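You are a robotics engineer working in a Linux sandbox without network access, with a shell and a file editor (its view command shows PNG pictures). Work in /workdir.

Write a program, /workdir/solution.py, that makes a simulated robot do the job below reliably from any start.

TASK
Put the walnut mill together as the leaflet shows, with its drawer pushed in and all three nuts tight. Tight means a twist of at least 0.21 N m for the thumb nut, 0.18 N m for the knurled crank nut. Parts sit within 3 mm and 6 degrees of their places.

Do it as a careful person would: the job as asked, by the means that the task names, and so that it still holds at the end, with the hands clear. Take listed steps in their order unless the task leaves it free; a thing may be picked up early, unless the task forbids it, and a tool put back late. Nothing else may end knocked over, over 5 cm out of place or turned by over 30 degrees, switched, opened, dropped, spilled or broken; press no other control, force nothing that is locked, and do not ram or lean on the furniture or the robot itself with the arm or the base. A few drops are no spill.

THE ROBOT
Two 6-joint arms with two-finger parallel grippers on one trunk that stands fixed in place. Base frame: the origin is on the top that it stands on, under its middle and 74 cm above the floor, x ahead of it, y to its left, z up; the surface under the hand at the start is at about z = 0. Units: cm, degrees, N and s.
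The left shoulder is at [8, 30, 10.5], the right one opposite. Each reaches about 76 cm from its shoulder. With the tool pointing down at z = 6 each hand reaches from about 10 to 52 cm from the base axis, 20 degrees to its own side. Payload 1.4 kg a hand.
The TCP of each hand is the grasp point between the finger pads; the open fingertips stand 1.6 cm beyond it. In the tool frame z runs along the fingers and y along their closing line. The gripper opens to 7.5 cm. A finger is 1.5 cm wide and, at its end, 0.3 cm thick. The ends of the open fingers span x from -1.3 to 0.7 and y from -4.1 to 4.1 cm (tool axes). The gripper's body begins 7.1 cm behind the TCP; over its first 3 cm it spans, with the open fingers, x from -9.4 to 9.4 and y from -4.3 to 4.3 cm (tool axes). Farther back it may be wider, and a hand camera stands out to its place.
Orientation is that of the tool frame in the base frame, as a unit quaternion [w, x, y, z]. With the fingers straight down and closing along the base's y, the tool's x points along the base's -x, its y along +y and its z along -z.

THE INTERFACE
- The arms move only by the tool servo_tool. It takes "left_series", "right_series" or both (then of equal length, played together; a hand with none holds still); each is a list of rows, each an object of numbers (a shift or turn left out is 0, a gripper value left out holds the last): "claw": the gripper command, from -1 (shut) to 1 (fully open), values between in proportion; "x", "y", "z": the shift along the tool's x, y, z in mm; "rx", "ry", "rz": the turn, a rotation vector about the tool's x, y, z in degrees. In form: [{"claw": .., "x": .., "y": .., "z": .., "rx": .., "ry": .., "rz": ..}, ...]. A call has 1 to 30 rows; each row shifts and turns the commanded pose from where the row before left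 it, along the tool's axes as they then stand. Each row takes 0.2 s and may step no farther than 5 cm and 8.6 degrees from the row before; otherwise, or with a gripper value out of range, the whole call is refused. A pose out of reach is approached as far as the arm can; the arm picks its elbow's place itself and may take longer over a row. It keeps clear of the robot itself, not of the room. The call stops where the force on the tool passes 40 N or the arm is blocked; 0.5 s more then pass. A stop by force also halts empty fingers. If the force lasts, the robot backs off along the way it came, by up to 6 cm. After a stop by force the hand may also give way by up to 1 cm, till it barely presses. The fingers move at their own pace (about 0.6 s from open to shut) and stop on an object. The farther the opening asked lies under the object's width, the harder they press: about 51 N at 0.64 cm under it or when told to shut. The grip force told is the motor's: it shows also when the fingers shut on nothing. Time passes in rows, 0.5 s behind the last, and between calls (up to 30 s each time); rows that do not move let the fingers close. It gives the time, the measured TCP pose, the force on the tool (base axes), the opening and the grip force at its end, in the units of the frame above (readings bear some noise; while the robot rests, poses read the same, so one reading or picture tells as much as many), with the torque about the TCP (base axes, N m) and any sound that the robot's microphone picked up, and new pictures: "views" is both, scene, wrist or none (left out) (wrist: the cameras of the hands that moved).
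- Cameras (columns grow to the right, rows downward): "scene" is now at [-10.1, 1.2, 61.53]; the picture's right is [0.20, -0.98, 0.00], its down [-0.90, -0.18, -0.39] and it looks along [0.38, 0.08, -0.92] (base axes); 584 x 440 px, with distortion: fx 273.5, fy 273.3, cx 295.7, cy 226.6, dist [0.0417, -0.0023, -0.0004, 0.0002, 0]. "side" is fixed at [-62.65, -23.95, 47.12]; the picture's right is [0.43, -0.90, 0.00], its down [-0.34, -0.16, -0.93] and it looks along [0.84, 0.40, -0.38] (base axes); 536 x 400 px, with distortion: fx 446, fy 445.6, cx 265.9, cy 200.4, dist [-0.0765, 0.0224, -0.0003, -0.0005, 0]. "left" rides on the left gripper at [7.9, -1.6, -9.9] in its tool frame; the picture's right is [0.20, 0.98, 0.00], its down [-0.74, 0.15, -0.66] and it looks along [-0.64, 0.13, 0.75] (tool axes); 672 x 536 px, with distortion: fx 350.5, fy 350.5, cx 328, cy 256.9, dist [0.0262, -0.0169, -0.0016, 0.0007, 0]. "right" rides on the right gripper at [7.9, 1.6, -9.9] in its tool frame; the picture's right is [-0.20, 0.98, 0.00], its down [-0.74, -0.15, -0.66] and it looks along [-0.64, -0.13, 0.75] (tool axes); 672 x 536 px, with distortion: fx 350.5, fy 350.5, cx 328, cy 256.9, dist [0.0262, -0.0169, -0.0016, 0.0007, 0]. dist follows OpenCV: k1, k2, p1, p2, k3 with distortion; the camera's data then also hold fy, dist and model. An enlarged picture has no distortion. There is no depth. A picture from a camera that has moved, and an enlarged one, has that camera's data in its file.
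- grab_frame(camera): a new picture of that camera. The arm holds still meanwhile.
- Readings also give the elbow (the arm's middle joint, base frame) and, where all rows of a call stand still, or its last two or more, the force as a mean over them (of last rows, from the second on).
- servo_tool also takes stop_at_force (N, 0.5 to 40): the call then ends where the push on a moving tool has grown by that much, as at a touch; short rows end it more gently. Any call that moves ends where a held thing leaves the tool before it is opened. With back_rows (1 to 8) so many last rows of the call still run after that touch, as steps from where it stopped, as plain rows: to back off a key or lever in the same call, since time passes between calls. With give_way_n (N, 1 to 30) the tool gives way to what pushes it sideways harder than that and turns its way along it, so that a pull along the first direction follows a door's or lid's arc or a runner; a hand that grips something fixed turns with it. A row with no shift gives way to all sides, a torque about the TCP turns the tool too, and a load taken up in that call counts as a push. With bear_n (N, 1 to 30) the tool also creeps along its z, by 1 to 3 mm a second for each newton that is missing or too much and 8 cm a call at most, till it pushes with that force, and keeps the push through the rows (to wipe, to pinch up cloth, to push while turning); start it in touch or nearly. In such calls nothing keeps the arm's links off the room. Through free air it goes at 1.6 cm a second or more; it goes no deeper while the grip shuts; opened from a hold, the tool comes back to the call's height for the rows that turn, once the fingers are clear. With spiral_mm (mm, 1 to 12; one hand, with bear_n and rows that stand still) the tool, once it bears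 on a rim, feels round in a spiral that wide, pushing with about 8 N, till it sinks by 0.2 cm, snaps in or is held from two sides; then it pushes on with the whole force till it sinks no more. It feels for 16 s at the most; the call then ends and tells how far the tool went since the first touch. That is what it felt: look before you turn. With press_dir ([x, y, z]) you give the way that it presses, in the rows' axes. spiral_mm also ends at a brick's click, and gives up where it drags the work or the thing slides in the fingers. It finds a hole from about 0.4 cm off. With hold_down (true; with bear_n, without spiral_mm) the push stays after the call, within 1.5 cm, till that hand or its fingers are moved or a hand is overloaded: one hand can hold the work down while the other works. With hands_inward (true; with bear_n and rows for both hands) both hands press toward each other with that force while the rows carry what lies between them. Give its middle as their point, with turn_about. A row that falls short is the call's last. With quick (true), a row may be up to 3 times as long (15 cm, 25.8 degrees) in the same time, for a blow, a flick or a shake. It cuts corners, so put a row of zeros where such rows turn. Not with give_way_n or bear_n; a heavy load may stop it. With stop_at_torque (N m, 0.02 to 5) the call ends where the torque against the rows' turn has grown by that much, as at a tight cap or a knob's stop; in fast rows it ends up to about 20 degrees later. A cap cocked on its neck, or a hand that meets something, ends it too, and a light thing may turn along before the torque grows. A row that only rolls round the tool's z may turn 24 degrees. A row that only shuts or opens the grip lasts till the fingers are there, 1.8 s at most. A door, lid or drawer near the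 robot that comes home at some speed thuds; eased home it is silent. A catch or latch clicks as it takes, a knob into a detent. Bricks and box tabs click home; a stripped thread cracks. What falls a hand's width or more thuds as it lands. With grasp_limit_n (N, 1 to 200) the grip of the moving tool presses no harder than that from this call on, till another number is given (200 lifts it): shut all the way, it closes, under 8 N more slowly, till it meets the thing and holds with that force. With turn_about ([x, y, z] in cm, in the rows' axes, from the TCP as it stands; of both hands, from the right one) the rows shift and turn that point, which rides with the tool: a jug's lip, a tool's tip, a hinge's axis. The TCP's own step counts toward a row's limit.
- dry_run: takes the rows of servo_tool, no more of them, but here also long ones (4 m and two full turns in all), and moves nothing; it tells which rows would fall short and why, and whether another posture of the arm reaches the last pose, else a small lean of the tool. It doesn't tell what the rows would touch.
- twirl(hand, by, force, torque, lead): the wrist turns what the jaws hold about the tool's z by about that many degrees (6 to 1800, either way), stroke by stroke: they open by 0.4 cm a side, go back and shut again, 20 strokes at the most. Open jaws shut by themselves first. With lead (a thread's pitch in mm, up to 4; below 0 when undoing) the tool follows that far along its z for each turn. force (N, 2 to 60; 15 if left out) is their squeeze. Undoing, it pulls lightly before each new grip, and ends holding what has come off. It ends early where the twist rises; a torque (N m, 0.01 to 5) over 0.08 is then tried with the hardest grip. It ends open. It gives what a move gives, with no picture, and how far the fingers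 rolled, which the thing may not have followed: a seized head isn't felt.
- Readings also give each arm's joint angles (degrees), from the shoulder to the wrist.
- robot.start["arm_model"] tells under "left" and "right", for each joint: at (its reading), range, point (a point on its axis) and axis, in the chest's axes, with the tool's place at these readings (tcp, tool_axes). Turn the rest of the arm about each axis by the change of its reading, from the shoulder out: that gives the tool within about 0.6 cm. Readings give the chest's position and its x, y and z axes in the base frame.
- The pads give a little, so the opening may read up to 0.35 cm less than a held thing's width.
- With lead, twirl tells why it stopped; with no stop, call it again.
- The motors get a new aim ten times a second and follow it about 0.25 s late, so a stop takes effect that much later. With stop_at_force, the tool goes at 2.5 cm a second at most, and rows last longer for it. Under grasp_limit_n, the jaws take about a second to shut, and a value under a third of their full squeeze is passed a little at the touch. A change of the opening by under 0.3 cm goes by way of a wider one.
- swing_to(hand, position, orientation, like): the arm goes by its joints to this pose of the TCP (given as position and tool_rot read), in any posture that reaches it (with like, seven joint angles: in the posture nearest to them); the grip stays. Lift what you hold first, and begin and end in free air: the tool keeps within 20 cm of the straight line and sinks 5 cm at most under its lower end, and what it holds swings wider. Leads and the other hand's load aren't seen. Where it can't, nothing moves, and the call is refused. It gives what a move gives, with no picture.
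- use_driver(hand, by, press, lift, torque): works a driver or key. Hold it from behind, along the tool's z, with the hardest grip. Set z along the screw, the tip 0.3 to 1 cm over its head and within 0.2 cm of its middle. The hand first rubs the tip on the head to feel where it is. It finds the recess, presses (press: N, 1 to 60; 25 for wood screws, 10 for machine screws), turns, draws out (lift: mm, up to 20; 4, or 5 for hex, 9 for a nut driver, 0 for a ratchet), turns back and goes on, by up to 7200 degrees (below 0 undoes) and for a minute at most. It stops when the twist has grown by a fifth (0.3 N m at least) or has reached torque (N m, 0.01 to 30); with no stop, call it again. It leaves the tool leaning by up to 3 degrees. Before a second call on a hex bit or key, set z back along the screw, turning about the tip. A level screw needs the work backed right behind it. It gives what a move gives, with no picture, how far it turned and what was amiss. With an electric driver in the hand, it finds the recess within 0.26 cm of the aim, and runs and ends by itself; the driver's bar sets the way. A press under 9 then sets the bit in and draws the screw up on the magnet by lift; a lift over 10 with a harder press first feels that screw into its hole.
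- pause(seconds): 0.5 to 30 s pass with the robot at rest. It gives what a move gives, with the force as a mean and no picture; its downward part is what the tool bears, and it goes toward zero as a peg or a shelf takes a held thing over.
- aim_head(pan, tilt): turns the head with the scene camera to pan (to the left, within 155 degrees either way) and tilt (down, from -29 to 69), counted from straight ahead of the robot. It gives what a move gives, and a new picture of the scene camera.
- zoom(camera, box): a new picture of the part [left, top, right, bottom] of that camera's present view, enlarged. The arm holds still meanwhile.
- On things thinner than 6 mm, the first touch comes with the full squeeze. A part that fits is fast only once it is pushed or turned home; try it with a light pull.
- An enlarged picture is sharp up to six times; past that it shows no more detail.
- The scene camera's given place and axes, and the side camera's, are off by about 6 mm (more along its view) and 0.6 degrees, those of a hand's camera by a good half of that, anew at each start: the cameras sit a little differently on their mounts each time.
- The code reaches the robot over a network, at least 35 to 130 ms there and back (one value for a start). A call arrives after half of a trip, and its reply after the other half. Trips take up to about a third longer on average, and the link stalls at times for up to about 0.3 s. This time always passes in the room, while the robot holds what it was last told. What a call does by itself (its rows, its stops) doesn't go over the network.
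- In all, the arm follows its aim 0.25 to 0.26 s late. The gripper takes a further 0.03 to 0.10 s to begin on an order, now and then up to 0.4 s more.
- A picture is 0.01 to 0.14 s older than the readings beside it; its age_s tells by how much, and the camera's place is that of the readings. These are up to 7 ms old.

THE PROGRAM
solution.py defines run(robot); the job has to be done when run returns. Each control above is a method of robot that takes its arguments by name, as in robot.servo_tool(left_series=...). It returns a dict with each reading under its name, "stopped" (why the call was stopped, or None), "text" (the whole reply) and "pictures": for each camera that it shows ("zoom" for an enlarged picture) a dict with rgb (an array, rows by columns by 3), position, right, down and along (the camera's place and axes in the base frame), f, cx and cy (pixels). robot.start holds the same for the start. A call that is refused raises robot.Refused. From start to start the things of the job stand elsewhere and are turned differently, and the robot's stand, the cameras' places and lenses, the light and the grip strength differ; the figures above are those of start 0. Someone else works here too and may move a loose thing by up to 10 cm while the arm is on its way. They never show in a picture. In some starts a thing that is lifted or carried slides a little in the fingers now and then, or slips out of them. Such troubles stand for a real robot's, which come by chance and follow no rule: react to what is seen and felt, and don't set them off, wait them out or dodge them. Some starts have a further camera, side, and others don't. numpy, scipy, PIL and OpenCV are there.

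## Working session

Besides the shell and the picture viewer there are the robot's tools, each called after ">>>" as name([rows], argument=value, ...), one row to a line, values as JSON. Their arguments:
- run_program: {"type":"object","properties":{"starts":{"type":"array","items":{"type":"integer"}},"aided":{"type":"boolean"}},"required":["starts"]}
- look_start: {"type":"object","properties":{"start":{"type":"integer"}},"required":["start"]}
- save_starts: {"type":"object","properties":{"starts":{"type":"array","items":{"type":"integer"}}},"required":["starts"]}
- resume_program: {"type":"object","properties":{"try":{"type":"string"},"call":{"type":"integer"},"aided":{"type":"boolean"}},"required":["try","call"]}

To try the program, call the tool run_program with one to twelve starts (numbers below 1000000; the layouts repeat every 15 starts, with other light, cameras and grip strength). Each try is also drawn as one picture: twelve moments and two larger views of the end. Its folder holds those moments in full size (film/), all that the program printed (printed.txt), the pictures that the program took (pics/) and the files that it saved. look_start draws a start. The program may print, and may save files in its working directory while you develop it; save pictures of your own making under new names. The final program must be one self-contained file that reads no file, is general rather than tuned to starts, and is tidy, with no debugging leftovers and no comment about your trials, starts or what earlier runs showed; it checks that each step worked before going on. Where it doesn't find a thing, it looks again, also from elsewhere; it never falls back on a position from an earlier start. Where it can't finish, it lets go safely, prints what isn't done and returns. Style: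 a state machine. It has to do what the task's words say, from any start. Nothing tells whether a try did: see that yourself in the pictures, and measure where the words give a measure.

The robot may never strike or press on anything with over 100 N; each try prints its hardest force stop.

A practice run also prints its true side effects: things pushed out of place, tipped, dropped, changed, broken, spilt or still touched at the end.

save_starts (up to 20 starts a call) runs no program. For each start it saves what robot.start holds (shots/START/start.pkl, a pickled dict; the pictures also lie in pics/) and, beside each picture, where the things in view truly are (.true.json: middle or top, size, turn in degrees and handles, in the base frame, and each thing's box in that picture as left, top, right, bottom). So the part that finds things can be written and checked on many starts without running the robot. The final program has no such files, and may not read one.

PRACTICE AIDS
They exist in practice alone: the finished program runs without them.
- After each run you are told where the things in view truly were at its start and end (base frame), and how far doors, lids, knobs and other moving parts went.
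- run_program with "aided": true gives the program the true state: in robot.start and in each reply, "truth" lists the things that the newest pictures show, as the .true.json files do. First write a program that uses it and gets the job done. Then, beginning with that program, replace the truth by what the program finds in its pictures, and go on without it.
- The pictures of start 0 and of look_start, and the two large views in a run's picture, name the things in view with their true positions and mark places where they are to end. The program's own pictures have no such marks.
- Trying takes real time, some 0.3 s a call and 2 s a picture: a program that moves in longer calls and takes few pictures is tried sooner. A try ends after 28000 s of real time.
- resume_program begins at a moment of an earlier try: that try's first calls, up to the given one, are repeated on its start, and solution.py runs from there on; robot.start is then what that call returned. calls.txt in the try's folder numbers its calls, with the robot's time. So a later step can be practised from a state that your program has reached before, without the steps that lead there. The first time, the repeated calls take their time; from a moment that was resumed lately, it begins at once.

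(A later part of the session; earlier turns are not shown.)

View /tmp/a.png

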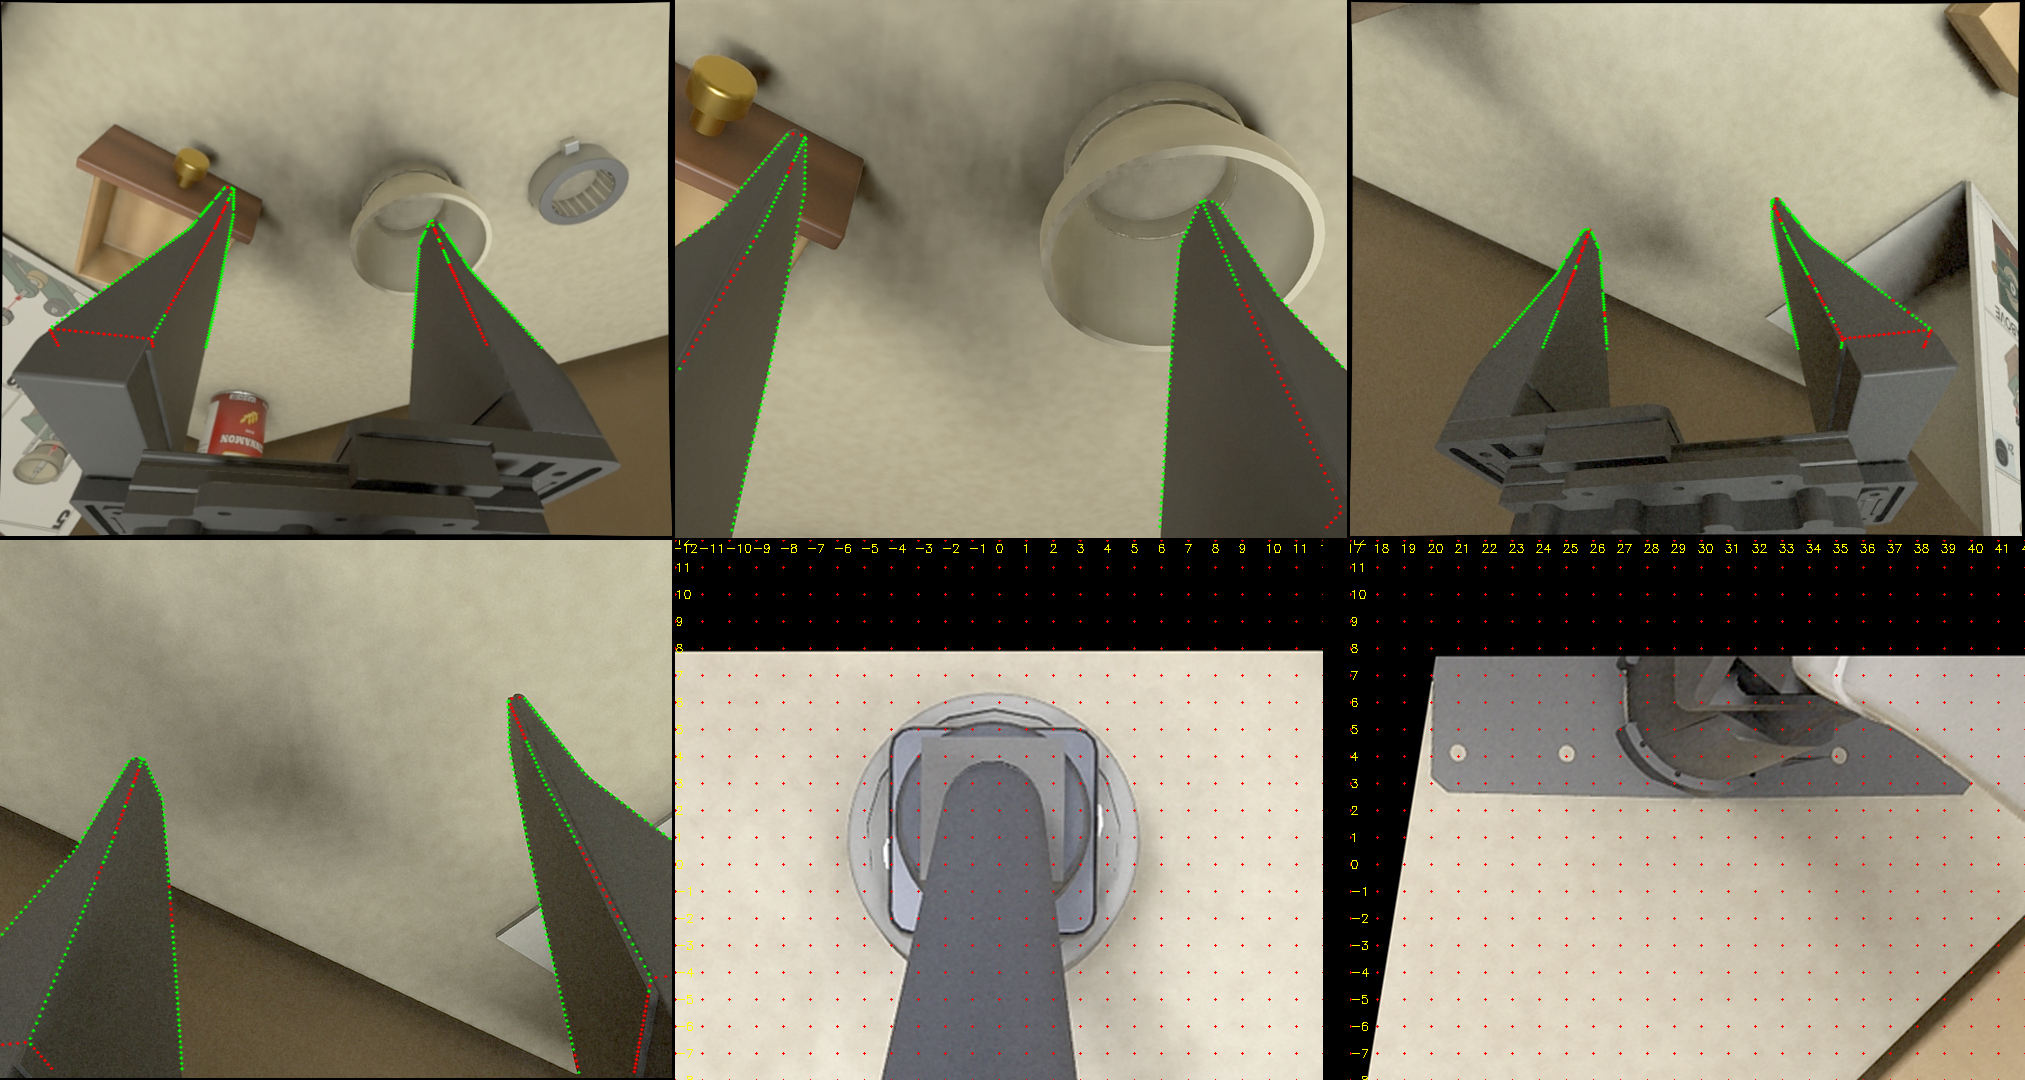

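```bash
cd /workdir && ls -la . src exp && cat src/s10_geom.py
```

```text
.:
total 60
drwxr-xr-x  8 agent agent 4096 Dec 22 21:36 .
drwxr-xr-x 22 root  root  4096 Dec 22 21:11 ..
-rw-r--r--  1 agent agent 3631 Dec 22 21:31 dev.py
drwxr-xr-x  2 agent agent 4096 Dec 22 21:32 exp
-rw-r--r--  1 agent agent  769 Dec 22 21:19 mont.py
-rw-r--r--  1 agent agent 1240 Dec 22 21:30 ortho.py
drwxr-xr-x  2 agent agent 4096 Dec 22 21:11 pics
drwxr-xr-x 24 agent agent 4096 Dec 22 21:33 runs
drwxr-xr-x 17 agent agent 4096 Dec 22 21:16 shots
-rw-r--r--  1 agent agent 9417 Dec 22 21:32 solution.py
drwxr-xr-x  2 agent agent 4096 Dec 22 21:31 src
drwxr-xr-x  3 agent agent 4096 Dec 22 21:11 start0

exp:
total 32
drwxr-xr-x 2 agent agent 4096 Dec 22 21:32 .
drwxr-xr-x 8 agent agent 4096 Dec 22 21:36 ..
-rw-r--r-- 1 agent agent  860 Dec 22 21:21 e1.py
-rw-r--r-- 1 agent agent 2182 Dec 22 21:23 e2.py
-rw-r--r-- 1 agent agent 2775 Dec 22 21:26 e3.py
-rw-r--r-- 1 agent agent  895 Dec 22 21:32 e4.py
-rw-r--r-- 1 agent agent  676 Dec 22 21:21 logw.py
-rw-r--r-- 1 agent agent 1574 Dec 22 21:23 mv.py

src:
total 40
drwxr-xr-x 2 agent agent  4096 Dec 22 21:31 .
drwxr-xr-x 8 agent agent  4096 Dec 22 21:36 ..
-rw-r--r-- 1 agent agent  6272 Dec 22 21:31 s10_geom.py
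-rw-r--r-- 1 agent agent  8244 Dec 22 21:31 s20_shapes.py
-rw-r--r-- 1 agent agent 11713 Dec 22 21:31 s30_fit.py
import math
import time
from functools import cached_property

import cv2
import numpy as np
from scipy import fft, ndimage
from scipy.spatial import ConvexHull
from scipy.spatial.transform import Rotation

# ----------------------------------------------------------------------------
# Geometry. Lengths are in cm, angles in degrees, poses are 4 x 4 matrices.
# ----------------------------------------------------------------------------

UP = np.array([0.0, 0.0, 1.0])
SIDES = ("left", "right")


def vec(*values):
    return np.array(values, float)


def norm(v):
    return float(np.linalg.norm(v))


def unit(v):
    return np.asarray(v, float) / max(norm(v), 1e-12)


def wrap(angle, period=360.0):
    return (angle + period / 2) % period - period / 2


def turn(rotvec):
    """The rotation matrix of a rotation vector."""
    return cv2.Rodrigues(np.radians(np.asarray(rotvec, float)))[0]


def rotvec_of(rot):
    return Rotation.from_matrix(rot[:3, :3]).as_rotvec(degrees=True)


def pose(rot=None, at=(0, 0, 0)):
    out = np.eye(4)
    if rot is not None:
        out[:3, :3] = rot[:3, :3]
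    out[:3, 3] = at
    return out


def shift(x=0.0, y=0.0, z=0.0):
    return pose(None, (x, y, z))


def rot_x(angle):
    return pose(turn((angle, 0, 0)))


def rot_y(angle):
    return pose(turn((0, angle, 0)))


def rot_z(angle):
    return pose(turn((0, 0, angle)))


def flat_pose(x, y, yaw=0.0, z=0.0):
    return pose(turn((0, 0, yaw)), (x, y, z))


def inverse(t):
    return pose(t[:3, :3].T, -t[:3, :3].T @ t[:3, 3])


def apply(t, points):
    return np.asarray(points, float) @ t[:3, :3].T + t[:3, 3]


def yaw_of(t):
    return math.degrees(math.atan2(t[1, 0] - t[0, 1], t[0, 0] + t[1, 1]))


def bearing(v):
    return math.degrees(math.atan2(v[1], v[0]))


def heading(angle):
    return vec(math.cos(math.radians(angle)), math.sin(math.radians(angle)), 0)


def angle_between(a, b):
    return math.degrees(math.atan2(norm(np.cross(a, b)), float(np.dot(a, b))))


def tilt_of(t):
    return angle_between(t[:3, 2], UP)


def gap(a, b):
    """How far two poses lie apart: distance and angle."""
    return norm(a[:3, 3] - b[:3, 3]), norm(rotvec_of(a[:3, :3].T @ b[:3, :3]))


def blend(a, b, share):
    rot = a[:3, :3] @ turn(share * rotvec_of(a[:3, :3].T @ b[:3, :3]))
    return pose(rot, a[:3, 3] + share * (b[:3, 3] - a[:3, 3]))


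def aligning(a, b):
    """The least rotation that takes the direction a to b."""
    return turn(unit(np.cross(a, b)) * angle_between(a, b))


def turned_about(rot, point):
    return pose(rot, point - rot[:3, :3] @ point)


DOWN = pose(np.diag([-1.0, 1.0, -1.0]))


def tool_pose(at, azimuth, lean=0.0):
    """The tool at a point, its fingers leaning from straight down toward an azimuth."""
    return pose(rot_z(azimuth) @ rot_y(-lean) @ DOWN, at)


# ----------------------------------------------------------------------------
# Kinematics. Joints: swivel, shoulder, elbow, pitch, yaw, roll, counted alike for both arms.
# ----------------------------------------------------------------------------

ROOT = {"left": vec(6, 30, 10.5), "right": vec(6, -30, 10.5)}
SHOULDER_OUT, UPPER_ARM, FOREARM, FOREARM_RISE = 2.0, 26.4, 24.5, 6.0
WRIST, HAND, HAND_OFFSET = 7.4, 16.63, 4.4
JOINT_LOW = {"left": vec(-173, -88, 2, -88, -88, -118), "right": vec(-148, -88, 2, -88, -88, -118)}
JOINT_HIGH = {"left": vec(148, 118, 175, 88, 88, 118), "right": vec(173, 118, 175, 88, 88, 118)}


def joints_from_reading(side, reading):
    mirror = 1.0 if side == "right" else -1.0
    a = reading
    return vec(mirror * a[0], a[1], a[3], a[4], mirror * (a[5] - 90), mirror * a[6])


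def links(side, q):
    """The frames of swivel, upper arm, forearm, wrist, hand root, hand and tool."""
    swivel = pose(turn((0, 0, q[0])), ROOT[side])
    upper = swivel @ pose(turn((0, q[1], 0)), (SHOULDER_OUT, 0, 0))
    fore = upper @ pose(turn((0, q[2] - 90, 0)), (0, 0, UPPER_ARM))
    wrist = fore @ pose(turn((0, q[3] - 90, 0)), (FOREARM, 0, FOREARM_RISE))
    root = wrist @ pose(turn((-q[4], 0, 0)), (0, 0, -WRIST))
    hand = root @ pose(turn((0, 0, -q[5])))
    tool = hand @ pose(DOWN, (-HAND_OFFSET, 0, -HAND))
    return swivel, upper, fore, wrist, root, hand, tool


def forward(side, q):
    return links(side, q)[-1]


def solve(side, tools):
    """The joint angles for one or many tool poses; NaN where the arm is too short."""
    tools = np.asarray(tools, float)
    x, z = tools[..., :3, 0], tools[..., :3, 2]
    w = tools[..., :3, 3] - HAND_OFFSET * x - HAND * z - ROOT[side]
    swivel = np.arctan2(w[..., 1], w[..., 0])
    c, s = np.cos(swivel), np.sin(swivel)
    z_out, z_side = z[..., 0] * c + z[..., 1] * s, z[..., 1] * c - z[..., 0] * s
    x_out, x_side = x[..., 0] * c + x[..., 1] * s, x[..., 1] * c - x[..., 0] * s
    lean = np.arctan2(z_out, -z[..., 2])
    yaw = -np.arcsin(np.clip(z_side, -1, 1))
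    x_ahead = x_out * np.cos(lean) + x[..., 2] * np.sin(lean)
    x_up = x[..., 2] * np.cos(lean) - x_out * np.sin(lean)
    roll = np.arctan2(x_side * np.cos(yaw) - x_up * np.sin(yaw), -x_ahead)
    out = np.hypot(w[..., 0], w[..., 1]) - WRIST * np.sin(lean) - SHOULDER_OUT
    up = w[..., 2] + WRIST * np.cos(lean)
    fore = math.hypot(FOREARM, FOREARM_RISE)
    with np.errstate(invalid="ignore"):
        bend = np.arccos((out ** 2 + up ** 2 - UPPER_ARM ** 2 - fore ** 2) / (2 * UPPER_ARM * fore))
    shoulder = np.arctan2(out, up) - np.arctan2(fore * np.sin(bend), UPPER_ARM + fore * np.cos(bend))
    elbow = bend + math.atan2(FOREARM_RISE, FOREARM)
    pitch = math.pi - lean - shoulder - elbow
    return np.degrees(np.stack([swivel, shoulder, elbow, pitch, yaw, roll], -1))


def joint_room(side, q):
    """How many degrees the joints keep from their ends (negative: out of reach)."""
    room = np.minimum(q - JOINT_LOW[side], JOINT_HIGH[side] - q).min(-1)
    return np.where(np.isnan(room), -99.0, room)


def read_tool(reply, side):
    w, x, y, z = reply[side + "_tool_rot"]
    return pose(Rotation.from_quat([x, y, z, w]).as_matrix(), reply[side + "_position"])


def row_between(a, b):
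    """The servo row that takes the commanded pose a to b."""
    step = inverse(a) @ b
    return dict(zip(("x", "y", "z", "rx", "ry", "rz"), map(float, (*step[:3, 3] * 10, *rotvec_of(step)))))
```

```bash
cd /workdir && cat src/s20_shapes.py && cat src/s30_fit.py
```

```text
# ----------------------------------------------------------------------------
# Solid models: they give the edges to look for, what hides what, and clearances.
# ----------------------------------------------------------------------------

EDGE_STEP = 0.12


class Solid:
    """A primitive at a pose within its shape, less the primitives cut out of it."""

    def __init__(self, low, high, at, cuts, colour):
        self.low, self.high = np.asarray(low, float), np.asarray(high, float)
        self.at = np.eye(4) if at is None else at
        self.back = inverse(self.at)
        self.cuts, self.colour = cuts, colour

    def contains(self, points):
        inside = self.fills(apply(self.back, points))
        for cut in self.cuts:
            inside[inside] = ~cut.contains(points[inside])
        return inside

    def blocks(self, points, eye):
        """Which of the points this solid hides from the eye."""
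        local = apply(self.back, points)
        ray = apply(self.back, eye) - local + 1e-9
        a, b = (self.low - local) / ray, (self.high - local) / ray
        enter = np.maximum(np.minimum(a, b).max(1), 0)
        leave = np.minimum(np.maximum(a, b).min(1), 1)
        hit = leave > enter
        if hit.any():
            share = enter[hit, None] + (leave - enter)[hit, None] * np.linspace(0.01, 0.99, 24)
            hit[hit] = self.contains(points[hit, None] + share[..., None] * (eye - points[hit, None])).any(1)
        return hit

    def placed(self, points, tangents):
        points, tangents = np.vstack([np.zeros((0, 3))] + points), np.vstack([np.zeros((0, 3))] + tangents)
        return apply(self.at, points), tangents @ self.at[:3, :3].T

    def lines(self, pairs):
        points, tangents = [], []
        for a, b in pairs:
            n = max(1, round(norm(b - a) / EDGE_STEP))
            points.append(a + (b - a) * ((np.arange(n) + 0.5) / n)[:, None])
            tangents.append(np.tile(unit(b - a), (n, 1)))
        return self.placed(points, tangents)

    def outline(self, eye):
        return self.lines([])


class Prism(Solid):
    """The convex solid between two polygons whose corners correspond."""

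    def __init__(self, first, second, at=None, cuts=(), colour=None):
        self.first, self.second = np.array(first, float), np.array(second, float)
        self.corners = np.vstack([self.first, self.second])
        self.planes = np.unique(ConvexHull(self.corners).equations.round(6), axis=0)
        super().__init__(self.corners.min(0), self.corners.max(0), at, cuts, colour)

    def fills(self, local):
        return (local @ self.planes[:, :3].T < -self.planes[:, 3]).all(-1)

    def creases(self):
        a, b = self.first, self.second
        return self.lines([*zip(a, b), *zip(a, np.roll(a, 1, 0)), *zip(b, np.roll(b, 1, 0))])


def box(x, y, z, **more):
    """A box; each extent is a pair of bounds or a half width."""
    (x0, x1), (y0, y1), (z0, z1) = [e if isinstance(e, tuple) else (-e, e) for e in (x, y, z)]
    plan = [(x0, y0), (x1, y0), (x1, y1), (x0, y1)]
    return Prism([(*p, z0) for p in plan], [(*p, z1) for p in plan], **more)


class Lathe(Solid):
    """A solid of revolution about z, from (radius, height) pairs in rising order."""

    def __init__(self, *profile, at=None, cuts=(), colour=None):
        self.radii, self.heights = np.array(profile, float).T
        self.heights = self.heights + 1e-6 * np.arange(len(profile))
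        r = self.radii.max()
        ring = np.array([heading(a) for a in range(0, 360, 20)])
        self.corners = np.vstack([ring * r + UP * z for r, z in profile])
        super().__init__((-r, -r, self.heights[0]), (r, r, self.heights[-1]), at, cuts, colour)

    def fills(self, local):
        return np.hypot(local[..., 0], local[..., 1]) < np.interp(local[..., 2], self.heights, self.radii, 0, 0)

    def creases(self):
        points, tangents = [], []
        for r, z in zip(self.radii, self.heights):
            a = np.linspace(0, 2 * math.pi, max(12, round(2 * math.pi * r / EDGE_STEP)), endpoint=False)
            points.append(np.stack([r * np.cos(a), r * np.sin(a), z + 0 * a], 1))
            tangents.append(np.stack([-np.sin(a), np.cos(a), 0 * a], 1))
        return self.placed(points, tangents)

    def outline(self, eye):
        eye = apply(self.back, eye)
        pairs = []
        for r0, r1, z0, z1 in zip(self.radii, self.radii[1:], self.heights, self.heights[1:]):
            cosine = (r0 + (r1 - r0) * (eye[2] - z0) / (z1 - z0)) / max(norm(eye[:2]), 1e-6)
            if abs(cosine) < 1 and z1 - z0 > 0.15:
                for sign in (-1, 1):
                    way = heading(bearing(eye) + sign * math.degrees(math.acos(cosine)))
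                    pairs.append((way * r0 + UP * z0, way * r1 + UP * z1))
        return self.lines(pairs)


class Shape:
    """A union of solids."""

    def __init__(self, *solids):
        self.solids = solids
        self.corners = np.vstack([apply(s.at, s.corners) for s in solids])
        self.low, self.high = self.corners.min(0), self.corners.max(0)
        self.middle = (self.low + self.high) / 2
        self.radius = float(np.linalg.norm(self.corners - self.middle, axis=1).max())
        self.cell = min(0.3, self.radius / 20)

    def contains(self, points):
        return np.any([s.contains(points) for s in self.solids], 0)

    def on_surface(self, pieces, creased):
        """Of candidate edge points, those on the surface, with tangents and outward directions."""
        points, tangents = (np.vstack(column) for column in zip(*pieces))
        u = np.cross(tangents, (0.53, 0.31, 0.79))
        u /= np.linalg.norm(u, axis=1, keepdims=True)
        a = np.linspace(0, 2 * math.pi, 36 if creased else 8, endpoint=False)[:, None]
        around = u[:, None] * np.cos(a) + np.cross(tangents, u)[:, None] * np.sin(a)
        inside = self.contains(points[:, None] + 0.015 * around)
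        share = inside.mean(1)
        keep = (share > 0.05) & (share < 0.95) & (abs(share - 0.5) > 0.04 if creased else True)
        out = -(around * inside[..., None]).sum(1)[keep]
        return points[keep], tangents[keep], out / (np.linalg.norm(out, axis=1, keepdims=True) + 1e-9)

    @cached_property
    def creases(self):
        return self.on_surface([p.creases() for s in self.solids for p in (s, *s.cuts)], True)

    def edges(self, eye):
        outline = self.on_surface([s.outline(eye) for s in self.solids], False)
        return [np.vstack(pair) for pair in zip(self.creases, outline)]

    def blocks(self, points, eye):
        ray = points - eye
        share = np.clip(ray @ (self.middle - eye) / (ray ** 2).sum(1), 0, 1)
        open_ = np.flatnonzero(np.linalg.norm(eye + share[:, None] * ray - self.middle, axis=1) < self.radius)
        hidden = np.zeros(len(points), bool)
        for solid in self.solids:
            if len(open_):
                hit = solid.blocks(points[open_], eye)
                hidden[open_[hit]] = True
                open_ = open_[~hit]
        return hidden

    @cached_property
    def field(self):
        """The first grid point, the signed distances on the grid, and points on the skin."""
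        half = np.ceil(((self.high - self.low) / 2 + 1.5) / self.cell)
        axes = [m + self.cell * np.arange(-n, n + 1) for m, n in zip(self.middle, half)]
        grid = np.stack(np.meshgrid(*axes, indexing="ij"), -1)
        inside = self.contains(grid)
        depth = ndimage.distance_transform_edt(inside)
        signed = np.where(inside, 0.5 - depth, ndimage.distance_transform_edt(~inside) - 0.5) * self.cell
        skin = grid[depth == 1]
        skin = skin[np.argsort(-np.linalg.norm(skin - self.middle, axis=1))]
        first = np.unique(np.floor(skin / (self.radius / 3.2)), axis=0, return_index=True)[1]
        return grid[0, 0, 0].copy(), signed.astype(np.float32), skin[first]

    @property
    def skin(self):
        return self.field[2]

    def distance(self, points):
        origin, signed, _ = self.field
        index = (points - origin) / self.cell
        held = np.clip(index, 0, np.array(signed.shape) - 1)
        near = ndimage.map_coordinates(signed, held.T, order=1)
        return near + 0.8 * self.cell * np.linalg.norm(index - held, axis=1)


# ----------------------------------------------------------------------------
# Fitting the models' edges to pictures.
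# ----------------------------------------------------------------------------

BINS = 12
RANDOM = np.random.default_rng(0)


class Frame:
    """A pose that hangs on a parent frame, or on the robot's base."""

    def __init__(self, local=None, parent=None):
        self.local = np.eye(4) if local is None else local
        self.parent = parent

    @property
    def world(self):
        return self.local if self.parent is None else self.parent.world @ self.local

    @property
    def place(self):
        return self.world[:3, 3].copy()

    def hangs_on(self, other):
        return self is other or (self.parent is not None and self.parent.hangs_on(other))

    def put(self, world, parent=None):
        self.local = world.copy() if parent is None else inverse(parent.world) @ world
        self.parent = parent


class Body(Frame):
    def __init__(self, shape, local=None, parent=None):
        super().__init__(local, parent)
        self.shape = shape

    @property
    def middle(self):
        return apply(self.world, self.shape.middle)

    @property
    def corners(self):
        return apply(self.world, self.shape.corners)


class Picture:
    """A picture without distortion, taken from a camera frame (x right, y down, z along)."""

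    def __init__(self, rgb, focal, centre, camera):
        self.rgb, self.focal, self.centre, self.camera = rgb, focal, np.asarray(centre, float), camera
        self.size = np.array(rgb.shape[1::-1])
        self.masked = np.zeros(rgb.shape[:2], np.uint8)

    @cached_property
    def tones(self):
        level = max(float(np.percentile(self.rgb[::4, ::4, 1], 90)), 40.0)
        return cv2.GaussianBlur(np.sqrt(self.rgb.astype(np.float32) / level + 0.04), (0, 0), 0.8)

    @cached_property
    def edge_gaps(self):
        """At half size, for each direction of an edge's normal, the distance to the nearest such edge."""
        edges, angle = find_edges(cv2.pyrDown(self.tones))
        gaps = [cv2.distanceTransform((~(edges & (abs(wrap(angle - 180 * k / BINS, 180)) < 17))).astype(np.uint8),
                                      cv2.DIST_L2, 3) for k in range(BINS)]
        return np.minimum(2 * np.array(gaps), 500)

    def project(self, points):
        seen = apply(inverse(self.camera.world), points)
        depth = np.maximum(seen[..., 2:], 0.01)
        return seen[..., :2] / depth * self.focal + self.centre, depth[..., 0]

    def shows(self, pixels, border=3):
        inside = ((pixels > border) & (pixels < self.size - 1 - border)).all(-1)
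        at = pixels[inside].round().astype(int)
        inside[inside] = self.masked[at[:, 1], at[:, 0]] == 0
        return inside


def find_edges(tones):
    """Thin edges above the picture's own grain, and the direction of the gradient."""
    dx, dy = cv2.Sobel(tones, cv2.CV_32F, 1, 0) / 8, cv2.Sobel(tones, cv2.CV_32F, 0, 1) / 8
    xx, yy, xy = (dx * dx).mean(2), (dy * dy).mean(2), (dx * dy).mean(2)
    angle = 0.5 * np.arctan2(2 * xy, xx - yy)
    strength = np.sqrt(np.hypot(xx - yy, 2 * xy))
    floor = 10000 * float(np.clip(2.2 * np.percentile(strength[::2, ::2], 40), 0.004, 0.009))
    edges = cv2.Canny((10000 * strength * np.cos(angle)).astype(np.int16),
                      (10000 * strength * np.sin(angle)).astype(np.int16), floor, 2 * floor, L2gradient=True)
    return edges > 0, np.degrees(angle)


class Sight:
    """The edge points of one body that one picture should show."""

    def __init__(self, picture, body, occluders, most=420):
        self.picture, self.body = picture, body
        world, eye = body.world, picture.camera.place
        points, tangents, out = body.shape.edges(apply(inverse(world), eye))
        pixels, depth = picture.project(apply(world, points))
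        length = np.linalg.norm(picture.project(apply(world, points + EDGE_STEP * tangents))[0] - pixels, axis=1)
        length = np.minimum(length, 40) * (picture.shows(pixels) & (depth > 2))
        spacing = max(3.0, length.sum() / (2 * most))
        keep = np.flatnonzero(np.diff(np.floor(np.cumsum(length) / spacing), prepend=0))
        for other in [body] + [o for o in occluders if o is not body]:
            back = inverse(other.world)
            keep = keep[~other.shape.blocks(apply(back @ world, points[keep] + 0.04 * out[keep]), apply(back, eye))]
        self.points, self.tangents = points[keep], tangents[keep]
        self.matched = np.zeros(len(keep), bool)

    def linearise(self, loose):
        """Pixels, their derivatives by the loose frames' scaled twists, and pixels per cm."""
        points = apply(self.body.world, self.points)
        camera = self.picture.camera
        pixels, depth = self.picture.project(points)
        slope = (pixels - self.picture.centre) / self.picture.focal
        axes = camera.world[:3, :3].T
        scale = self.picture.focal / depth
        by_point = (axes[None, :2] - slope[..., None] * axes[2]) * scale[:, None, None]
        columns = []
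        for frame, spread in loose.items():
            sign = int(self.body.hangs_on(frame)) - int(camera.hangs_on(frame))
            world = frame.world
            by_turn = np.radians(np.cross((points - world[:3, 3])[:, None], by_point))
            columns.append(sign * np.concatenate([by_point @ world[:3, :3], by_turn @ world[:3, :3]], 2) * spread)
        return pixels, np.concatenate(columns, 2), scale

    def normals(self):
        world = self.body.world
        along = (self.picture.project(apply(world, self.points + 0.01 * self.tangents))[0]
                 - self.picture.project(apply(world, self.points))[0])
        along /= np.linalg.norm(along, axis=1, keepdims=True) + 1e-12
        return np.stack([-along[:, 1], along[:, 0]], 1)

    def probe(self, pixels, reach):
        """Notes the picture's edges across each model edge: their offsets and how marked they are."""
        self.origin, self.normal = pixels, self.normals()
        along = np.stack([self.normal[:, 1], -self.normal[:, 0]], 1)
        steps = np.arange(-reach - 2, reach + 3)
        line = pixels[:, None] + steps[:, None] * self.normal[:, None]
        profile = np.mean([cv2.remap(self.picture.tones, (line + k * along[:, None]).astype(np.float32), None,
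                                     cv2.INTER_LINEAR, borderMode=cv2.BORDER_REPLICATE)
                           for k in (-3, -1.5, 0, 1.5, 3)], 0)
        slope = np.sqrt(((profile[:, 2:] - profile[:, :-2]) ** 2).mean(2)) / 2
        before, here, after = slope[:, :-2], slope[:, 1:-1], slope[:, 2:]
        grain = float(np.clip(4 * np.percentile(slope, 35), 0.006, 0.02))
        marked = ((here > before) & (here >= after)) * here ** 3 / (here ** 3 + grain ** 3)
        marked *= (here / (here.max(1, keepdims=True) + 1e-9)) ** 0.4
        offset = steps[2:-2] + np.clip(0.5 * (after - before) / np.maximum(2 * here - before - after, 1e-9), -1, 1)
        best = np.argsort(-marked, axis=1)[:, :4]
        self.offset, self.marked = np.take_along_axis(offset, best, 1), np.take_along_axis(marked, best, 1)

    def match(self, pixels, width):
        """For each point, how far off the likeliest edge lies, and how likely it is."""
        miss = self.offset - ((pixels - self.origin) * self.normal).sum(1)[:, None]
        likely = self.marked * np.exp(-0.5 * (miss / width[:, None]) ** 2)
        pick = np.arange(len(miss)), likely.argmax(1)
        return miss[pick], likely[pick]


class Fit:
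    """Moves loose frames until the bodies' edges lie on the pictures' edges.

    loose maps a frame to its six spreads: along and about its own axes.
    """

    def __init__(self, pairs, loose, occluders=()):
        self.pairs, self.occluders = pairs, occluders
        self.loose = {frame: np.asarray(spread, float) for frame, spread in loose.items()}
        self.first = {frame: frame.local.copy() for frame in loose}
        self.state = np.zeros(6 * len(loose))
        self.look()

    def look(self):
        sights = [Sight(picture, body, self.occluders) for picture, body in self.pairs]
        self.sights = [s for s in sights if len(s.points) > 3]

    def set_state(self, state):
        self.state = state
        for (frame, spread), twist in zip(self.loose.items(), state.reshape(-1, 6)):
            frame.local = self.first[frame] @ pose(turn(twist[3:] * spread[3:]), twist[:3] * spread[:3])

    def undo(self):
        self.set_state(0 * self.state)

    def search(self, count=1500):
        """Anneals a cloud of guesses on the edge distances, then refines the best of them."""
        terms = []
        for sight in self.sights:
            pixels, slopes, _ = sight.linearise(self.loose)
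            normal = sight.normals()
            bins = np.round(np.arctan2(normal[:, 1], normal[:, 0]) * BINS / math.pi).astype(int) % BINS
            some = slice(None, None, 1 + sum(len(s.points) for s in self.sights) // 220)
            terms.append((sight.picture.edge_gaps, pixels[some], slopes[some], bins[some]))
        if not terms:
            return self
        slopes = np.concatenate([t[2] for t in terms]).reshape(-1, len(self.state))
        stiffness = 2 * slopes.T @ slopes / len(slopes)
        width = max(math.sqrt(np.trace(stiffness)) / 3.5, 3.0)
        cloud = RANDOM.normal(size=(2 * count, len(self.state))) * 1.2 - self.state
        cloud[0] = 0
        while True:
            score = -0.004 * ((cloud + self.state) ** 2 * (np.diag(stiffness) > 0)).sum(1)
            for gaps, pixels, slope, bins in terms:
                at = ((pixels + (cloud @ slope.reshape(-1, cloud.shape[1]).T).reshape(len(cloud), -1, 2)) / 2 + 0.5)
                column = np.clip(at[..., 0].astype(int), 0, gaps.shape[2] - 1)
                row = np.clip(at[..., 1].astype(int), 0, gaps.shape[1] - 1)
                score += (1 / (1 + (gaps[bins, row, column] / width) ** 2)).sum(1) * 2 / len(slopes)
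            elite = cloud[np.argsort(-score)[:count // 15]]
            if width < 2.5:
                break
            width *= 0.7
            scatter = np.linalg.cholesky(np.linalg.inv(stiffness / (0.8 * width) ** 2 + 3 * np.eye(len(stiffness))))
            cloud = np.tile(elite, (15, 1))
            cloud[len(elite):] += RANDOM.normal(size=cloud[len(elite):].shape) @ scatter.T
        self.set_state(self.state + elite[0])
        self.look()
        return self.refine()

    def refine(self, widths=(6.0, 3.0, 1.5)):
        for width in widths:
            for step in range(4):
                normal_matrix, pull = np.eye(len(self.state)), -self.state
                for sight in self.sights:
                    pixels, slopes, scale = sight.linearise(self.loose)
                    if step == 0:
                        sight.probe(pixels, int(2.5 * width) + 3)
                    miss, likely = sight.match(pixels, np.hypot(width * 0.85 ** step, 0.012 * scale))
                    sight.matched = likely > 0.3
                    weight = likely / (likely + 0.2) / (2 * np.hypot(0.6, 0.02 * scale)) ** 2
                    rows = np.einsum("nc,nck->nk", sight.normal, slopes)
                    normal_matrix = normal_matrix + rows.T @ (rows * weight[:, None])
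                    pull = pull + rows.T @ (weight * miss)
                self.set_state(self.state + np.linalg.solve(normal_matrix, pull))
        return self

    def support(self, body=None, picture=None):
        """The share of the expected edge points that were found."""
        matched = [s.matched for s in self.sights if body in (None, s.body) and picture in (None, s.picture)]
        return sum(m.sum() for m in matched) / (sum(len(m) for m in matched) + 5)
```

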